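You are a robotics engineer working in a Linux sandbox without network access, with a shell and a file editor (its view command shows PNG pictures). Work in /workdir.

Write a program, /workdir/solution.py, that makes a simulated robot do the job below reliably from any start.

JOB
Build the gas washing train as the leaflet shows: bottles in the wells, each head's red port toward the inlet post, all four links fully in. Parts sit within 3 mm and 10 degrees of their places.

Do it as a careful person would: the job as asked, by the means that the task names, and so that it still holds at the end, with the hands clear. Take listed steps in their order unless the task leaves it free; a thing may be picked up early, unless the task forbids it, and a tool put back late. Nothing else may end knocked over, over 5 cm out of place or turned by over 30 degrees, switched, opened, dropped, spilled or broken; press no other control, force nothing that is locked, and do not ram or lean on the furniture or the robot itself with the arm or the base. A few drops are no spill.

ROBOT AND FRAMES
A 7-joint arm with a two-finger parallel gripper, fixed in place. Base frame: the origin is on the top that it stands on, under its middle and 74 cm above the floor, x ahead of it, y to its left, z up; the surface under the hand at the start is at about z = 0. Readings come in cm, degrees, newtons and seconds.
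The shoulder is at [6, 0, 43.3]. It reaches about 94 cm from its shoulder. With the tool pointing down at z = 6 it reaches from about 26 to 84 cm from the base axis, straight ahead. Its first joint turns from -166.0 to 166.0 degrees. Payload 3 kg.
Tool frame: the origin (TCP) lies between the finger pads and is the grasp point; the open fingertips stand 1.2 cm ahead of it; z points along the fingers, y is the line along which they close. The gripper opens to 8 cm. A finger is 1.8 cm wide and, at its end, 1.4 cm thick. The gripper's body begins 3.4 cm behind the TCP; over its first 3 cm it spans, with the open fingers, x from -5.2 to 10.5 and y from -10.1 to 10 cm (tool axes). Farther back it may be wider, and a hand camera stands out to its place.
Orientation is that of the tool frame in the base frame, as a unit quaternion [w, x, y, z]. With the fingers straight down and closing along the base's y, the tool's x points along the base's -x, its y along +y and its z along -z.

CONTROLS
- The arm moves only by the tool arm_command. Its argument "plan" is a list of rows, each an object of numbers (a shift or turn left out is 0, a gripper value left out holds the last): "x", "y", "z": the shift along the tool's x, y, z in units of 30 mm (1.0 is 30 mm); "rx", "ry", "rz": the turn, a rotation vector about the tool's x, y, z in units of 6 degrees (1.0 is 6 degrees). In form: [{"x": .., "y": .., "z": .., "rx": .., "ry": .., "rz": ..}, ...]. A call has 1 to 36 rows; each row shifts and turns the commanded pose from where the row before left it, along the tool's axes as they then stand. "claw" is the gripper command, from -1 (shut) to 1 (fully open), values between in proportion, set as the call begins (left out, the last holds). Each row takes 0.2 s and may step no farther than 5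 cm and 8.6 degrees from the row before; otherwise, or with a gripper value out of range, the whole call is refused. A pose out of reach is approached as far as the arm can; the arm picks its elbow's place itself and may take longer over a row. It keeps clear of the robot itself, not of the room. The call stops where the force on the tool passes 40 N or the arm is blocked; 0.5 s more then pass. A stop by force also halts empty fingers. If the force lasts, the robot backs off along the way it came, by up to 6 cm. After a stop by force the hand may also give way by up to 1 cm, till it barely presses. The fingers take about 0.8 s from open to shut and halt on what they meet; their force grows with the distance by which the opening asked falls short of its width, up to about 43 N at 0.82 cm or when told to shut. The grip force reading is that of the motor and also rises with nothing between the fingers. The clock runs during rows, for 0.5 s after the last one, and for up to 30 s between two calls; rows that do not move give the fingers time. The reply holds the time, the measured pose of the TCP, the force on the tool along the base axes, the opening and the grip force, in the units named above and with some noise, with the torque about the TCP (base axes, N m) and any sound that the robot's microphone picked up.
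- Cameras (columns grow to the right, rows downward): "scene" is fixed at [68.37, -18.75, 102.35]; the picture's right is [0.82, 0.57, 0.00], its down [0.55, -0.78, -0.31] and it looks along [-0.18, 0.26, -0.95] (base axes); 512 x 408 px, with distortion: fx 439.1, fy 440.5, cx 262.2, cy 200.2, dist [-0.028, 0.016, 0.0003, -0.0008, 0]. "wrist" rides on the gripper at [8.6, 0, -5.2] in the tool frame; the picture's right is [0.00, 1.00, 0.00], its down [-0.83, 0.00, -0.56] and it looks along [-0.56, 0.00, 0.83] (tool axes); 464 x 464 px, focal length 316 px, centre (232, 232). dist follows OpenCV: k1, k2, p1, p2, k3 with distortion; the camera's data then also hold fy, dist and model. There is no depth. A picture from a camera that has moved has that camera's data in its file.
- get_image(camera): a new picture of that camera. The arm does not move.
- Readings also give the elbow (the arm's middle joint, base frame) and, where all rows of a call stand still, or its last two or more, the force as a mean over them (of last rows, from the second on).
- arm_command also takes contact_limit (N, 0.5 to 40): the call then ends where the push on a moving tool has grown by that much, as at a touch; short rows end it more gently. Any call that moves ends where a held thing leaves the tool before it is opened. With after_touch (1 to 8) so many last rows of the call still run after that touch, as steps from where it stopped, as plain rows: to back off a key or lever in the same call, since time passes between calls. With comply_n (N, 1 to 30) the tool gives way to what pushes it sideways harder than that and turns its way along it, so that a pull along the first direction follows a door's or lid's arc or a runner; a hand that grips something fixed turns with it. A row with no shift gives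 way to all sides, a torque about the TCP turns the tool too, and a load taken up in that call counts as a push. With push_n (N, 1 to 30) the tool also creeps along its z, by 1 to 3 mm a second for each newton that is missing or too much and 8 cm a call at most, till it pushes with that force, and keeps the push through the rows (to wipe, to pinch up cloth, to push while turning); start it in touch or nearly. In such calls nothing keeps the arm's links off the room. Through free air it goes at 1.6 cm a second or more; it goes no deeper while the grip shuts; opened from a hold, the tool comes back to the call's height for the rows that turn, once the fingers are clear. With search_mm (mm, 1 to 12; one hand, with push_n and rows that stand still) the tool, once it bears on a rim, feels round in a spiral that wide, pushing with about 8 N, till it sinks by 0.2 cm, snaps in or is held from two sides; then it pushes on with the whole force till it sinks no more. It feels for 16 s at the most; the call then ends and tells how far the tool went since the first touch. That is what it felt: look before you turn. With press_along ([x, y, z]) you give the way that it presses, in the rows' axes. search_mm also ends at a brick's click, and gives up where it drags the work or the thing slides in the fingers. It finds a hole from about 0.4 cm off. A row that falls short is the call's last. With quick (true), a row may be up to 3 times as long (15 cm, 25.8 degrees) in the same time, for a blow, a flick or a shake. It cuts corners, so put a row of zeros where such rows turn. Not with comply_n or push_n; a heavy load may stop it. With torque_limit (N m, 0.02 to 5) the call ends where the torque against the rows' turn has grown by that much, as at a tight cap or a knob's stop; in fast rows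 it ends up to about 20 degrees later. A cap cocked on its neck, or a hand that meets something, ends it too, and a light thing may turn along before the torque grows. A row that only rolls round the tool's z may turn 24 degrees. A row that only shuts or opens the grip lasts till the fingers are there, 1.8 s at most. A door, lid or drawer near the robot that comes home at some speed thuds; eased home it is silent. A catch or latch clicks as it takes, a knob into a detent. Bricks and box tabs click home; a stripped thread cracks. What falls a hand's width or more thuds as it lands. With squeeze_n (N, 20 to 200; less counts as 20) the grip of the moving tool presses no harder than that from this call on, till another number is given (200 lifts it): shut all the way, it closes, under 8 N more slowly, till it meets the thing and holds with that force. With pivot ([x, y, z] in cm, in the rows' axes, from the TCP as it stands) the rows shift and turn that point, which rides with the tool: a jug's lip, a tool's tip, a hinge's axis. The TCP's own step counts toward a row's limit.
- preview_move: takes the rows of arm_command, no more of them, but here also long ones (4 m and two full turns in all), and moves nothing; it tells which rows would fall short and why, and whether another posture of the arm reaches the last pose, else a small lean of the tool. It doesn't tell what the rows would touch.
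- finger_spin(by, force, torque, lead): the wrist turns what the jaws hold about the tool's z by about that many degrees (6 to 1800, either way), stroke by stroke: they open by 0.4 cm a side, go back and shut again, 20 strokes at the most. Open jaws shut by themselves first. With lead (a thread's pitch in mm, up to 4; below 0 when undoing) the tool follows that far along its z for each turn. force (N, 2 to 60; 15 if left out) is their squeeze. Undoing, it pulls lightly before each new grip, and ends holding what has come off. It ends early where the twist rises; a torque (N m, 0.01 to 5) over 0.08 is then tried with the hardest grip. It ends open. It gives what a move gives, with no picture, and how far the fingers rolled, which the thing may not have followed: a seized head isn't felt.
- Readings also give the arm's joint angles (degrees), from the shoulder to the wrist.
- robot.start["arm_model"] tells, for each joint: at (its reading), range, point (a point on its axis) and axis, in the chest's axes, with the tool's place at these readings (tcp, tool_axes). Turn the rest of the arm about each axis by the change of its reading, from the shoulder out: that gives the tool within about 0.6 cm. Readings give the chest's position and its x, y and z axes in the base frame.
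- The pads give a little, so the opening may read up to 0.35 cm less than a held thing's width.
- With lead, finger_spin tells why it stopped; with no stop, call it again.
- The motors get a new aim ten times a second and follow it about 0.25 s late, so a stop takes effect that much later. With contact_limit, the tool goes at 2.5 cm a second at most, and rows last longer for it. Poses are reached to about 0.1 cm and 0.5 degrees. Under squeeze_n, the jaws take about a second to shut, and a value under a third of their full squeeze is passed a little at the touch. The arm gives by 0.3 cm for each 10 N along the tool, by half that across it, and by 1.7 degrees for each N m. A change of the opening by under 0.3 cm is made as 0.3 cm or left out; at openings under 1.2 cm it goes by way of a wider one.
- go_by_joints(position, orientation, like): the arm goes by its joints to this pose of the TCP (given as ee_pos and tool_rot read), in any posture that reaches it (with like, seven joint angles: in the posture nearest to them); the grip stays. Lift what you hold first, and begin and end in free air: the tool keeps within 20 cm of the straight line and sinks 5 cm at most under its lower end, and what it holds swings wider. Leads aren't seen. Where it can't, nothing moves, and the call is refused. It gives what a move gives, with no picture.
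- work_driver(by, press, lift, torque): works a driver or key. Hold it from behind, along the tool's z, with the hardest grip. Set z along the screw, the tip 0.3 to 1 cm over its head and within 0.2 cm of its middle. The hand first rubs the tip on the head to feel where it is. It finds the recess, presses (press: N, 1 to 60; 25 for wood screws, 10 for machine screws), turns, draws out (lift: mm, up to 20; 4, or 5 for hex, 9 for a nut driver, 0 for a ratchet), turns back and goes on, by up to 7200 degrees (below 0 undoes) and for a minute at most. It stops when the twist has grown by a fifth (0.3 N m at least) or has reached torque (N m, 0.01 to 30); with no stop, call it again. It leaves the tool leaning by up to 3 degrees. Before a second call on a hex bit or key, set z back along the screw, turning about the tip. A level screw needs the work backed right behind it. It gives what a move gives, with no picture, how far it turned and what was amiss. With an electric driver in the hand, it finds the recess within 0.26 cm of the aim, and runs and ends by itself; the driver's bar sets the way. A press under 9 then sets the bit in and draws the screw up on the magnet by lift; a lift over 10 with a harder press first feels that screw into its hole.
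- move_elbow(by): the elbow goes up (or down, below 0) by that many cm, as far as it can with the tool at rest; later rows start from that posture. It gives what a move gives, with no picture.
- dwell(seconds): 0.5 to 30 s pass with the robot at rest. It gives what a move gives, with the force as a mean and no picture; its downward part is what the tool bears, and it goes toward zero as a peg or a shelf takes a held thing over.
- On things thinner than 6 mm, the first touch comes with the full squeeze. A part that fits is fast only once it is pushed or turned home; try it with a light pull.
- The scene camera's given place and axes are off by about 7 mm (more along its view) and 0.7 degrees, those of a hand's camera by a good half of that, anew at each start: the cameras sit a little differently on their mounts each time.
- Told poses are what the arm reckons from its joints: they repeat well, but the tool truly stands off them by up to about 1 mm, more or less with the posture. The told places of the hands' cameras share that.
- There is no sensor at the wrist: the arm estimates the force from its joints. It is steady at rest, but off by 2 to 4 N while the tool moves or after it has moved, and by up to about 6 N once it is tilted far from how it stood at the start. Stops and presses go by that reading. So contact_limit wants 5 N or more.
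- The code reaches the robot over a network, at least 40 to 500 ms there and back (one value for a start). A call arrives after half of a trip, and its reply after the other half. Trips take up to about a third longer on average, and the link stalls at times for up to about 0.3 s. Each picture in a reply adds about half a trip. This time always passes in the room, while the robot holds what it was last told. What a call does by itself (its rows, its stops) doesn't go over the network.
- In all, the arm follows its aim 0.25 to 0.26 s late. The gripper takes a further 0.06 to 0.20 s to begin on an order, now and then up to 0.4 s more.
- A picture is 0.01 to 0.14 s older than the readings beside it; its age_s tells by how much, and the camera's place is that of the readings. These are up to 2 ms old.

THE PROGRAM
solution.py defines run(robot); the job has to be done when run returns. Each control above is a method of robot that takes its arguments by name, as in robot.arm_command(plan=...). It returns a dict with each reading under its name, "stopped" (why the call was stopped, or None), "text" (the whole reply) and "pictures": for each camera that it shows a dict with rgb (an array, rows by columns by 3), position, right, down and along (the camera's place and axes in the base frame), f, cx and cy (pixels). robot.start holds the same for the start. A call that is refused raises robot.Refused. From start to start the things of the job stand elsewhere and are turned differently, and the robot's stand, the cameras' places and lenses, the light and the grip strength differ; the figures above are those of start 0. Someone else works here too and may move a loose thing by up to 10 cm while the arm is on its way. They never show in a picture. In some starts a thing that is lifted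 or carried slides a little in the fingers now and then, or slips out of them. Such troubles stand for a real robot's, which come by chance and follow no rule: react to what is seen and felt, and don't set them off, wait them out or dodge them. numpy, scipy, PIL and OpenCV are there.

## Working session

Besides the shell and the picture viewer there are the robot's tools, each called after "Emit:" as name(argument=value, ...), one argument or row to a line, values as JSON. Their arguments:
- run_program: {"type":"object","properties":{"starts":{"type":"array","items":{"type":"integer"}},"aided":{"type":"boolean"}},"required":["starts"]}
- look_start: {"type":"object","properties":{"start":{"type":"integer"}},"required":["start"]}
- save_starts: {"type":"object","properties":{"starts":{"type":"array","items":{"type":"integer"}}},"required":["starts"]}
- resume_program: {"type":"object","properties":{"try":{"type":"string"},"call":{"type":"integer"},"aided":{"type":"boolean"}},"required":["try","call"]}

Start 0 reads:
time_s: 0.0
ee_pos: [48.38, 3.34, 27.98]
tool_rot: [0.0, 0.002, 1.0, 0.0]
wrist_force: [0.0, 0.0, 0.0]
moment: [0.0, 0.0, 0.0]
width: 7.99
gripper_force: 0.1
joint angles: [1.8, -5.7, 2.8, 151.0, 0.5, 34.7, 4.3]
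elbow: [11.12, 0.62, 75.58]
chest position: [0.01, 0.0, 43.29]
chest axes: [[1.0, -0.0004, 0.0], [0.0004, 1.0, 0.0], [0.0, 0.0, 1.0]]
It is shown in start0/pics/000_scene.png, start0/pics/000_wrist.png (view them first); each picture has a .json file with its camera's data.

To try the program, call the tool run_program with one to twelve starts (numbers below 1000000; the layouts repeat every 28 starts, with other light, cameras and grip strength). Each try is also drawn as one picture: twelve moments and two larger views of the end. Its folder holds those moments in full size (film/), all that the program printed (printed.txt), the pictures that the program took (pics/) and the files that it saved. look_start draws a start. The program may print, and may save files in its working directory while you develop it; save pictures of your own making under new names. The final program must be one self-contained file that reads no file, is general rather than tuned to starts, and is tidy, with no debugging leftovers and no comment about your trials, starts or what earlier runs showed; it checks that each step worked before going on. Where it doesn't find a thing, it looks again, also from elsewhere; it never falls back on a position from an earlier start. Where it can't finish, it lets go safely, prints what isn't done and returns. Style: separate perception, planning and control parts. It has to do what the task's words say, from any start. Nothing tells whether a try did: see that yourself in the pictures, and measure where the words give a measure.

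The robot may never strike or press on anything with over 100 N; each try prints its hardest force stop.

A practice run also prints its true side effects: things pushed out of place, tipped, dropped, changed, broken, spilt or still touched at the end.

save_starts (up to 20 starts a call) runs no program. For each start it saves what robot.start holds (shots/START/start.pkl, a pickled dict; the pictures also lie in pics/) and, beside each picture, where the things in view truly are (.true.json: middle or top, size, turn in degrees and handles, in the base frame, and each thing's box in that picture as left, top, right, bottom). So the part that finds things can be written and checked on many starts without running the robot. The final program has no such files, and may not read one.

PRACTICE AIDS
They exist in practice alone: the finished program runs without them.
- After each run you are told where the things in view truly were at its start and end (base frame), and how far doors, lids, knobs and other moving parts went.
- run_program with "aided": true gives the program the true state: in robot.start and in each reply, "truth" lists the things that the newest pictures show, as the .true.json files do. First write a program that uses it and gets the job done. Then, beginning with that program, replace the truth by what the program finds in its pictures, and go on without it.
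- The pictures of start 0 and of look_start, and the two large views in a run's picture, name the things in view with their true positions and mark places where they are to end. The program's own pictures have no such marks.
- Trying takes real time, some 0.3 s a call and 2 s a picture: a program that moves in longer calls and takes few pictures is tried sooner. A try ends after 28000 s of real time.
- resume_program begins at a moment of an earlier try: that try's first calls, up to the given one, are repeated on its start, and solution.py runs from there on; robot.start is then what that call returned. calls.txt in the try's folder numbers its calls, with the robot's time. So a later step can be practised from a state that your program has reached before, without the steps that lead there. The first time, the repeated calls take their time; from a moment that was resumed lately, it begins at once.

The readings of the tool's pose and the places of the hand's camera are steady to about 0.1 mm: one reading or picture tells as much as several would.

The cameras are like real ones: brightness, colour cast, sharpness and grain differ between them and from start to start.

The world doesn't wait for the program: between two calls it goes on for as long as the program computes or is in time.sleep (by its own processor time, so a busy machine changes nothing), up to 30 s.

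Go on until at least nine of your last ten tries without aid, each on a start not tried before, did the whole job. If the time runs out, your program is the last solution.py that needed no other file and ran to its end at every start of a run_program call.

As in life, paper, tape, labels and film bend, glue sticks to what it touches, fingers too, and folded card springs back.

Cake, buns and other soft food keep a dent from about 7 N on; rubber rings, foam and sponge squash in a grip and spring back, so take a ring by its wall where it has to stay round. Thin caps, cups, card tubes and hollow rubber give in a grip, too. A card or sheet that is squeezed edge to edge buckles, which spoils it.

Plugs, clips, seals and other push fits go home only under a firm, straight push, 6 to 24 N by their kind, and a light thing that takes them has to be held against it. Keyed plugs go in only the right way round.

```bash
cd /workdir; ls -laR . | head -50; cat start0/pics/*.json
```

```text
.:
total 16
drwxr-xr-x  4 agent agent 4096 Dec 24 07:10 .
drwxr-xr-x 22 root  root  4096 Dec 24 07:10 ..
drwxr-xr-x  2 agent agent 4096 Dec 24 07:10 pics
drwxr-xr-x  3 agent agent 4096 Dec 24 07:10 start0

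./pics:
total 8
drwxr-xr-x 2 agent agent 4096 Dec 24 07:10 .
drwxr-xr-x 4 agent agent 4096 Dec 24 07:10 ..

./start0:
total 12
drwxr-xr-x 3 agent agent 4096 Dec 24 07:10 .
drwxr-xr-x 4 agent agent 4096 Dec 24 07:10 ..
drwxr-xr-x 2 agent agent 4096 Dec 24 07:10 pics

./start0/pics:
total 636
drwxr-xr-x 2 agent agent   4096 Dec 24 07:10 .
drwxr-xr-x 3 agent agent   4096 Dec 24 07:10 ..
-rw-r--r-- 1 agent agent    272 Jan  1  1970 000_scene.json
-rw-r--r-- 1 agent agent 332893 Jan  1  1970 000_scene.png
-rw-r--r-- 1 agent agent    189 Jan  1  1970 000_wrist.json
-rw-r--r-- 1 agent agent 295018 Jan  1  1970 000_wrist.png
{"position": [68.37, -18.75, 102.35], "right": [0.8188, 0.574, 0.0], "down": [0.5453, -0.7777, -0.3127], "along": [-0.1795, 0.2561, -0.9498], "f": 439.1, "cx": 262.2, "cy": 200.2, "fy": 440.5, "dist": [-0.028, 0.016, 0.0003, -0.0008, 0], "model": "radial", "age_s": 0.072}{"position": [39.68, 3.3, 33.11], "right": [0.0032, 1.0, 0.0014], "down": [0.826, -0.0035, 0.5636], "along": [0.5636, -0.0007, -0.826], "f": 316.0, "cx": 232.0, "cy": 232.0, "age_s": 0.027}
```

View /workdir/start0/pics/000_scene.png

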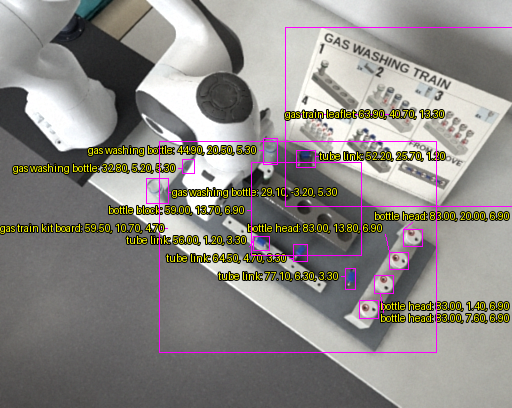

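View /workdir/start0/pics/000_wrist.png

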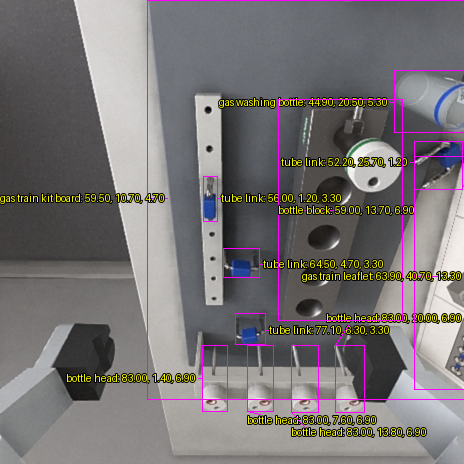

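Emit:
save_starts(
  starts=[0,1,2,3,4,5,6,7,8,9,10,11,12,13],
)

```text
shots/0: start.pkl, pics/000_scene.true.json, pics/000_wrist.true.json
shots/1: start.pkl, pics/000_scene.true.json, pics/000_wrist.true.json
shots/2: start.pkl, pics/000_scene.true.json, pics/000_wrist.true.json
shots/3: start.pkl, pics/000_scene.true.json, pics/000_wrist.true.json
shots/4: start.pkl, pics/000_scene.true.json, pics/000_wrist.true.json
shots/5: start.pkl, pics/000_scene.true.json, pics/000_wrist.true.json
shots/6: start.pkl, pics/000_scene.true.json, pics/000_wrist.true.json
shots/7: start.pkl, pics/000_scene.true.json, pics/000_wrist.true.json
shots/8: start.pkl, pics/000_scene.true.json, pics/000_wrist.true.json
shots/9: start.pkl, pics/000_scene.true.json, pics/000_wrist.true.json
shots/10: start.pkl, pics/000_scene.true.json, pics/000_wrist.true.json
shots/11: start.pkl, pics/000_scene.true.json, pics/000_wrist.true.json
shots/12: start.pkl, pics/000_scene.true.json, pics/000_wrist.true.json
shots/13: start.pkl, pics/000_scene.true.json, pics/000_wrist.true.json
```

Emit:
look_start(
  start=1,
)

```text
time_s: 0.0
ee_pos: [33.22, 40.6, 31.92]
tool_rot: [0.0, 0.001, 1.0, 0.0]
wrist_force: [0.0, 0.0, 0.0]
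moment: [0.0, 0.0, 0.0]
width: 7.99
gripper_force: 0.1
joint angles: [55.3, -0.8, 0.9, 137.7, 0.0, 43.1, 56.2]
elbow: [10.38, 6.48, 75.0]
chest position: [-0.0, 0.0, 43.32]
chest axes: [[1.0, -0.0004, 0.0], [0.0004, 1.0, 0.0], [0.0, 0.0, 1.0]]
pictures: runs/002_start1/pics/000_scene.png, runs/002_start1/pics/000_wrist.png
```

```bash
cd /workdir; ls -R shots/0; cat shots/0/pics/000_scene.true.json; echo; cat shots/0/pics/000_wrist.true.json; python3 -c "
import pickle
d=pickle.load(open('shots/0/start.pkl','rb'))
for k,v in d.items():
    if k!='pictures': print(k,v)
for c,p in d['pictures'].items(): print(c,{k:(v if k!='rgb' else v.shape) for k,v in p.items()})
"; nproc; free -g; python3 -c "import cv2, scipy, numpy; print(cv2.__version__, scipy.__version__, numpy.__version__)"; pip list 2>/dev/null
```

```text
shots/0:
pics
start.pkl

shots/0/pics:
000_scene.json
000_scene.png
000_scene.true.json
000_wrist.json
000_wrist.png
000_wrist.true.json
{"time_s": 0.0, "things": [{"name": "bottle head", "centre": [83.0, 1.4, 6.9], "size": [3.4, 3.4, 9.0], "yaw": 25.0, "tilt": 0, "foot_top_z": [2.4, 11.4], "box": [359, 300, 378, 318]}, {"name": "tube link", "centre": [77.1, 6.3, 3.3], "size": [4.6, 1.3, 4.5], "yaw": 107.0, "tilt": 0, "foot_top_z": [1.0, 5.5], "box": [345, 268, 355, 289]}, {"name": "gas washing bottle", "centre": [44.9, 20.5, 5.3], "size": [3.2, 3.2, 8.6], "yaw": -136.0, "tilt": 0, "foot_top_z": [1.0, 9.6], "box": [263, 138, 277, 164]}, {"name": "bottle head", "centre": [83.0, 7.6, 6.9], "size": [3.4, 3.4, 9.0], "yaw": -40.0, "tilt": 0, "foot_top_z": [2.4, 11.4], "box": [374, 275, 393, 293]}, {"name": "tube link", "centre": [56.0, 1.2, 3.3], "size": [4.6, 1.3, 4.5], "yaw": 0.0, "tilt": 0, "foot_top_z": [1.0, 5.5], "box": [253, 236, 269, 250]}, {"name": "gas washing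 bottle", "centre": [29.1, -3.2, 5.3], "size": [3.2, 3.2, 8.6], "yaw": 91.0, "tilt": 0, "foot_top_z": [1.0, 9.6], "box": [146, 178, 168, 203]}, {"name": "bottle head", "centre": [83.0, 13.8, 6.9], "size": [3.4, 3.4, 9.0], "yaw": 15.0, "tilt": 0, "foot_top_z": [2.4, 11.4], "box": [389, 252, 408, 269]}, {"name": "tube link", "centre": [64.5, 4.7, 3.3], "size": [4.6, 1.3, 4.5], "yaw": 85.0, "tilt": 0, "foot_top_z": [1.0, 5.5], "box": [293, 244, 307, 261]}, {"name": "gas washing bottle", "centre": [32.8, 5.2, 5.3], "size": [3.2, 3.2, 8.6], "yaw": 0.0, "tilt": 0, "foot_top_z": [1.0, 9.6], "box": [182, 159, 194, 173]}, {"name": "bottle head", "centre": [83.0, 20.0, 6.9], "size": [3.4, 3.4, 9.0], "yaw": -20.0, "tilt": 0, "foot_top_z": [2.4, 11.4], "box": [403, 229, 422, 246]}, {"name": "tube link", "centre": [52.2, 25.7, 1.2], "size": [4.6, 1.3, 4.5], "yaw": -145.0, "tilt": 101, "foot_top_z": [-0.1, 2.6], "box": [296, 150, 315, 167]}, {"name": "bottle block", "centre": [59.0, 13.7, 6.9], "size": [28.2, 6.6, 11.8], "yaw": 0.0, "tilt": 0, "foot_top_z": [1.0, 12.8], "box": [251, 162, 361, 255]}, {"name": "gas train kit board", "centre": [59.5, 10.7, 4.7], "size": [62.0, 29.0, 9.4], "yaw": 0.0, "tilt": 0, "foot_top_z": [0.0, 9.4], "box": [159, 141, 436, 352]}, {"name": "gas train leaflet", "centre": [63.9, 40.7, 13.3], "size": [42.0, 19.3, 26.5], "yaw": 10.0, "tilt": 0, "foot_top_z": [0.0, 26.5], "box": [285, 27, 513, 206]}]}
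{"time_s": 0.0, "things": [{"name": "bottle head", "centre": [83.0, 1.4, 6.9], "size": [3.4, 3.4, 9.0], "yaw": 25.0, "tilt": 0, "foot_top_z": [2.4, 11.4], "box": [202, 345, 227, 411]}, {"name": "tube link", "centre": [77.1, 6.3, 3.3], "size": [4.6, 1.3, 4.5], "yaw": 107.0, "tilt": 0, "foot_top_z": [1.0, 5.5], "box": [235, 313, 265, 344]}, {"name": "gas washing bottle", "centre": [44.9, 20.5, 5.3], "size": [3.2, 3.2, 8.6], "yaw": -136.0, "tilt": 0, "foot_top_z": [1.0, 9.6], "box": [394, 70, 464, 132]}, {"name": "bottle head", "centre": [83.0, 7.6, 6.9], "size": [3.4, 3.4, 9.0], "yaw": -40.0, "tilt": 0, "foot_top_z": [2.4, 11.4], "box": [247, 345, 273, 411]}, {"name": "tube link", "centre": [56.0, 1.2, 3.3], "size": [4.6, 1.3, 4.5], "yaw": 0.0, "tilt": 0, "foot_top_z": [1.0, 5.5], "box": [203, 176, 217, 221]}, {"name": "gas washing bottle", "centre": [29.1, -3.2, 5.3], "size": [3.2, 3.2, 8.6], "yaw": 91.0, "tilt": 0, "foot_top_z": [1.0, 9.6]}, {"name": "bottle head", "centre": [83.0, 13.8, 6.9], "size": [3.4, 3.4, 9.0], "yaw": 15.0, "tilt": 0, "foot_top_z": [2.4, 11.4], "box": [291, 345, 318, 412]}, {"name": "tube link", "centre": [64.5, 4.7, 3.3], "size": [4.6, 1.3, 4.5], "yaw": 85.0, "tilt": 0, "foot_top_z": [1.0, 5.5], "box": [223, 248, 259, 277]}, {"name": "gas washing bottle", "centre": [32.8, 5.2, 5.3], "size": [3.2, 3.2, 8.6], "yaw": 0.0, "tilt": 0, "foot_top_z": [1.0, 9.6]}, {"name": "bottle head", "centre": [83.0, 20.0, 6.9], "size": [3.4, 3.4, 9.0], "yaw": -20.0, "tilt": 0, "foot_top_z": [2.4, 11.4], "box": [335, 345, 364, 412]}, {"name": "tube link", "centre": [52.2, 25.7, 1.2], "size": [4.6, 1.3, 4.5], "yaw": -145.0, "tilt": 101, "foot_top_z": [-0.1, 2.6], "box": [414, 141, 462, 189]}, {"name": "bottle block", "centre": [59.0, 13.7, 6.9], "size": [28.2, 6.6, 11.8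], "yaw": 0.0, "tilt": 0, "foot_top_z": [1.0, 12.8], "box": [278, 99, 402, 320]}, {"name": "gas train kit board", "centre": [59.5, 10.7, 4.7], "size": [62.0, 29.0, 9.4], "yaw": 0.0, "tilt": 0, "foot_top_z": [0.0, 9.4], "box": [147, 0, 464, 399]}, {"name": "gas train leaflet", "centre": [63.9, 40.7, 13.3], "size": [42.0, 19.3, 26.5], "yaw": 10.0, "tilt": 0, "foot_top_z": [0.0, 26.5], "box": [414, 156, 464, 389]}]}stopped None
text time_s: 0.0
ee_pos: [48.38, 3.34, 27.98]
tool_rot: [0.0, 0.002, 1.0, 0.0]
wrist_force: [0.0, 0.0, 0.0]
moment: [0.0, 0.0, 0.0]
width: 7.99
gripper_force: 0.1
joint angles: [1.8, -5.7, 2.8, 151.0, 0.5, 34.7, 4.3]
elbow: [11.12, 0.62, 75.58]
chest position: [0.01, 0.0, 43.29]
chest axes: [[1.0, -0.0004, 0.0], [0.0004, 1.0, 0.0], [0.0, 0.0, 1.0]]
time_s 0.0
ee_pos [48.38, 3.34, 27.98]
tool_rot [0.0, 0.002, 1.0, 0.0]
wrist_force [0.0, 0.0, 0.0]
moment [0.0, 0.0, 0.0]
width 7.99
gripper_force 0.1
joint angles [1.8, -5.7, 2.8, 151.0, 0.5, 34.7, 4.3]
elbow [11.12, 0.62, 75.58]
chest position [0.01, 0.0, 43.29]
chest axes [[1.0, -0.0004, 0.0], [0.0004, 1.0, 0.0], [0.0, 0.0, 1.0]]
arm_model {'at': [1.79, -5.69, 2.79, 151.01, 0.52, 34.66, 4.3], 'range': [[-164.0, 164.0], [-99.0, 99.0], [-164.0, 164.0], [6.0, 174.0], [-164.0, 164.0], [-33.0, 179.0], [-209.0, 119.0]], 'point': [[6.0, 0.0, 0.0], [6.0, 0.0, 0.0], [2.87, -0.1, 31.45], [11.05, 0.56, 32.26], [39.6, 2.71, 5.38], [39.6, 2.71, 5.38], [48.38, 3.35, -5.32]], 'axis': [[0.0, 0.0, 1.0], [-0.0313, 0.9995, 0.0], [-0.0991, -0.0031, 0.9951], [-0.0797, 0.9968, -0.0048], [0.5674, 0.0414, -0.8224], [-0.0723, 0.9974, 0.0003], [0.0002, 0.0004, -1.0]], 'slides': [False, False, False, False, False, False, False], 'tcp': [48.38, 3.36, -15.32], 'tool_axes': [[-1.0, 0.0027, -0.0002], [0.0027, 1.0, 0.0004], [0.0002, 0.0004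, -1.0]]}
scene {'position': array([ 68.37, -18.75, 102.35]), 'right': array([0.8188, 0.574 , 0.    ]), 'down': array([ 0.5453, -0.7777, -0.3127]), 'along': array([-0.1795,  0.2561, -0.9498]), 'f': 439.1, 'cx': 262.2, 'cy': 200.2, 'fy': 440.5, 'dist': array([-0.028 ,  0.016 ,  0.0003, -0.0008,  0.    ]), 'model': 'radial', 'age_s': 0.072, 'rgb': (408, 512, 3)}
wrist {'position': array([39.68,  3.3 , 33.11]), 'right': array([0.0032, 1.    , 0.0014]), 'down': array([ 0.826 , -0.0035,  0.5636]), 'along': array([ 5.636e-01, -7.000e-04, -8.260e-01]), 'f': 316.0, 'cx': 232.0, 'cy': 232.0, 'age_s': 0.027, 'rgb': (464, 464, 3)}
2
               total        used        free      shared  buff/cache   available
Mem:               3           0           3           0           0           3
Swap:              0           0           0
4.12.0 1.16.1 2.3.5
```

```bash
cd /workdir; mkdir -p v; cat > up.py <<'E'
import sys,cv2
def up(src,dst,s=3,box=None):
    im=cv2.imread(src)
    if box: im=im[box[1]:box[3],box[0]:box[2]]
    cv2.imwrite(dst,cv2.resize(im,None,fx=s,fy=s,interpolation=cv2.INTER_CUBIC))
if __name__=='__main__':
    a=sys.argv
    up(a[1],a[2],float(a[3]),[int(x) for x in a[4:8]] if len(a)>4 else None)
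E
python3 up.py shots/0/pics/000_scene.png v/a.png 3; python3 up.py shots/0/pics/000_wrist.png v/b.png 2.5; python3 up.py shots/0/pics/000_scene.png v/c.png 6 280 20 512 220
```

```text
(no output)
```

View /workdir/v/a.png

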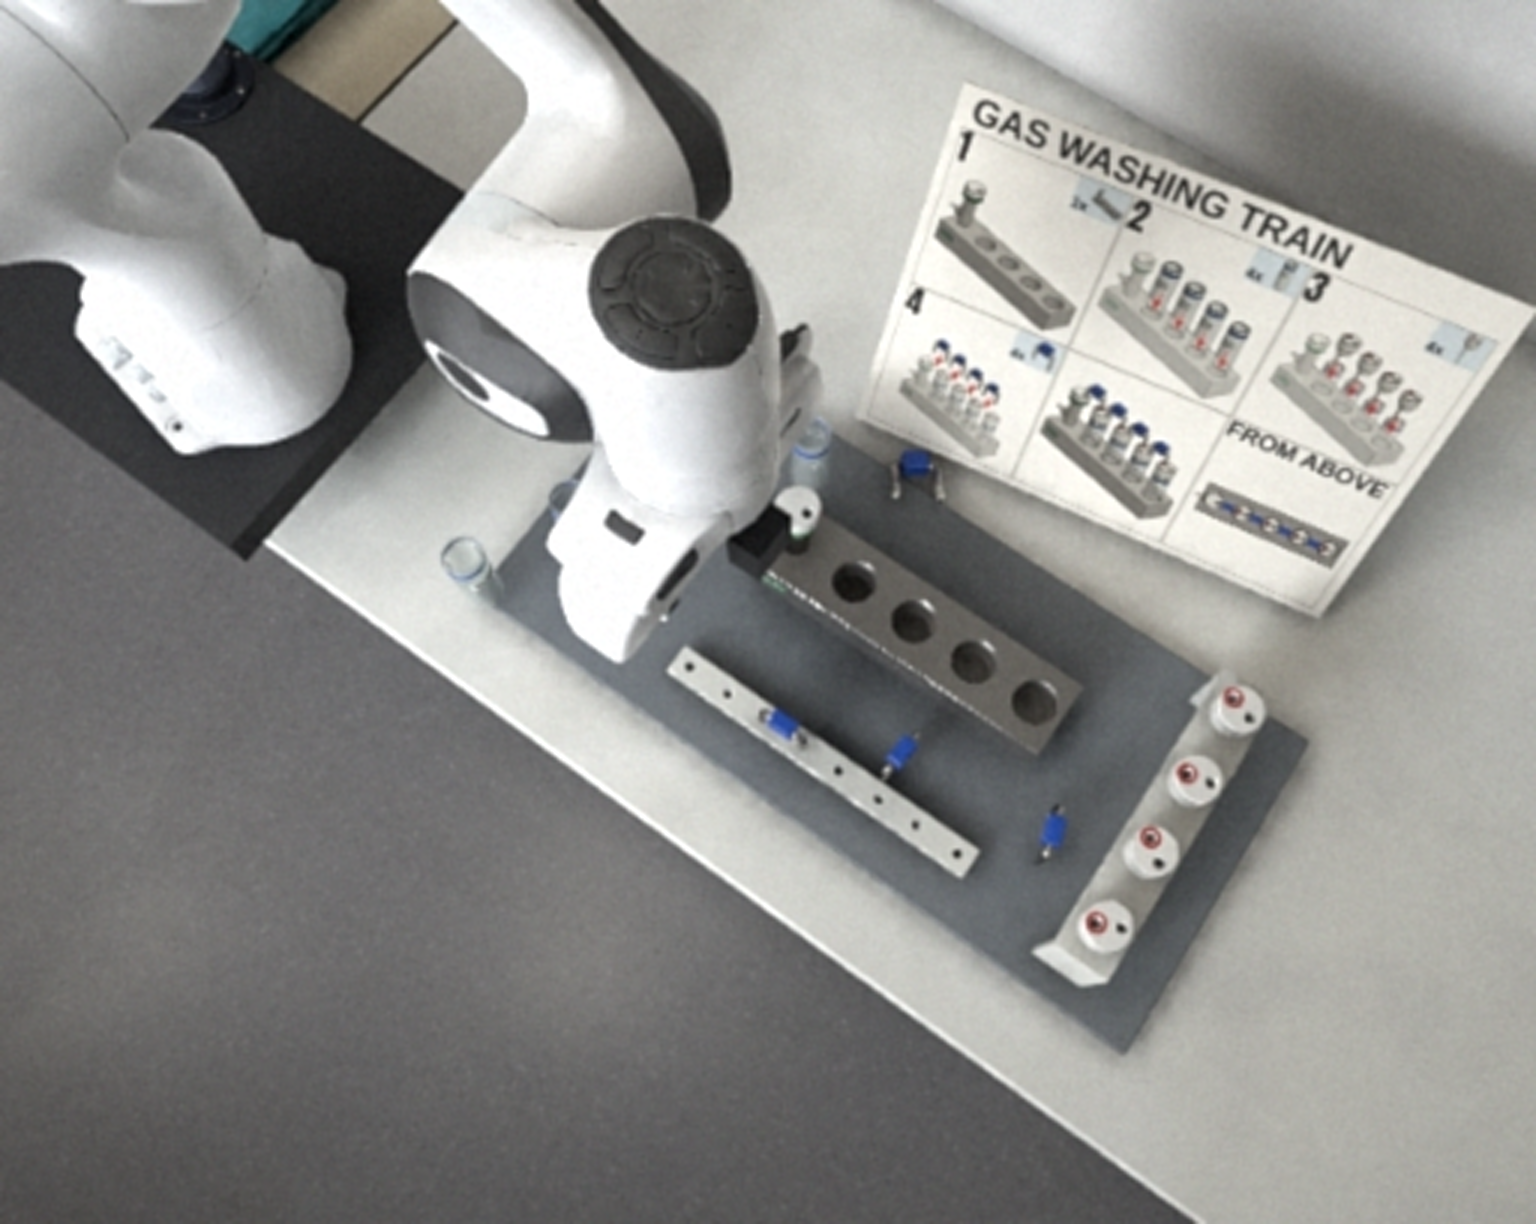

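View /workdir/v/b.png

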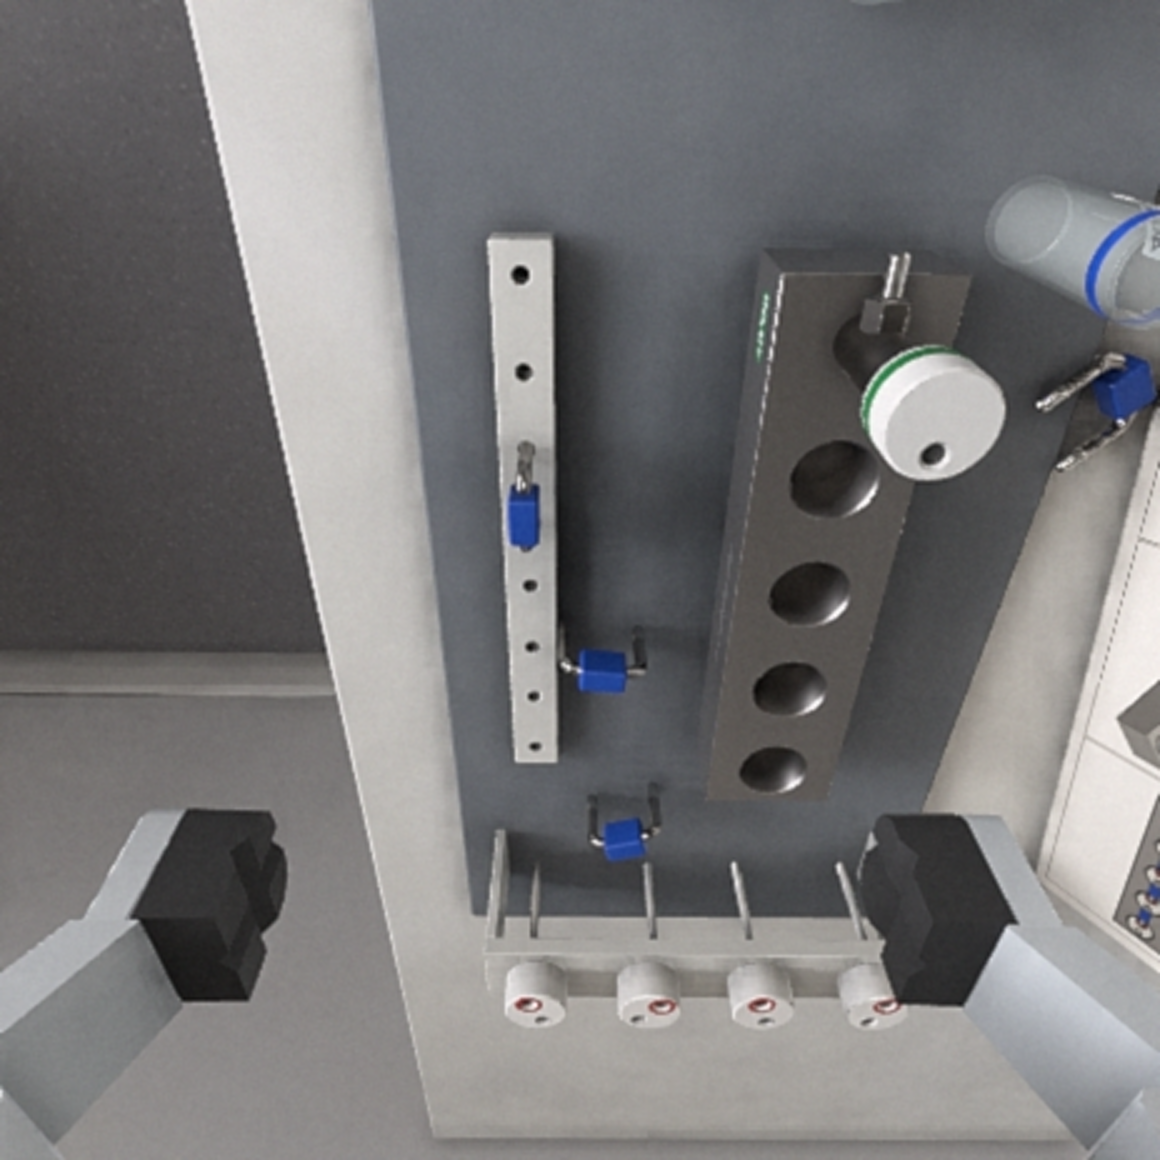

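View /workdir/v/c.png

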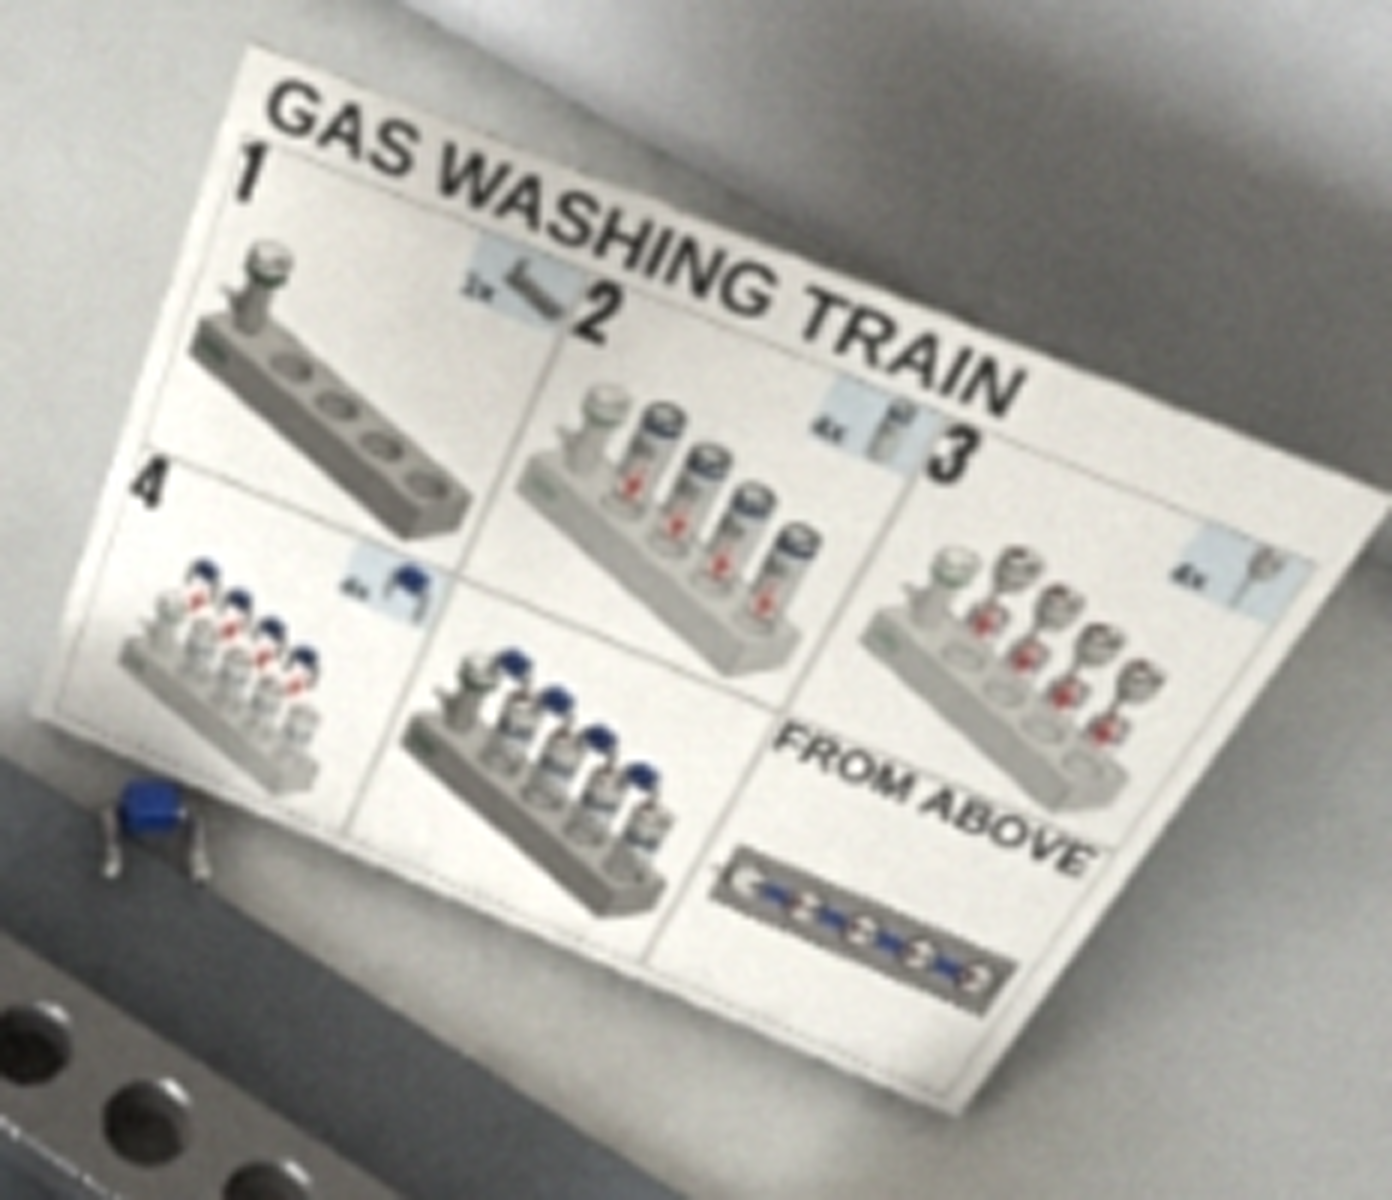

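Emit:
save_starts(
  starts=[14,15,16,17,18,19,20,21,22,23,24,25,26,27,28,29],
)

```text
shots/14: start.pkl, pics/000_scene.true.json, pics/000_wrist.true.json
shots/15: start.pkl, pics/000_scene.true.json, pics/000_wrist.true.json
shots/16: start.pkl, pics/000_scene.true.json, pics/000_wrist.true.json
shots/17: start.pkl, pics/000_scene.true.json, pics/000_wrist.true.json
shots/18: start.pkl, pics/000_scene.true.json, pics/000_wrist.true.json
shots/19: start.pkl, pics/000_scene.true.json, pics/000_wrist.true.json
shots/20: start.pkl, pics/000_scene.true.json, pics/000_wrist.true.json
shots/21: start.pkl, pics/000_scene.true.json, pics/000_wrist.true.json
shots/22: start.pkl, pics/000_scene.true.json, pics/000_wrist.true.json
shots/23: start.pkl, pics/000_scene.true.json, pics/000_wrist.true.json
shots/24: start.pkl, pics/000_scene.true.json, pics/000_wrist.true.json
shots/25: start.pkl, pics/000_scene.true.json, pics/000_wrist.true.json
shots/26: start.pkl, pics/000_scene.true.json, pics/000_wrist.true.json
shots/27: start.pkl, pics/000_scene.true.json, pics/000_wrist.true.json
shots/28: start.pkl, pics/000_scene.true.json, pics/000_wrist.true.json
shots/29: start.pkl, pics/000_scene.true.json, pics/000_wrist.true.json
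```

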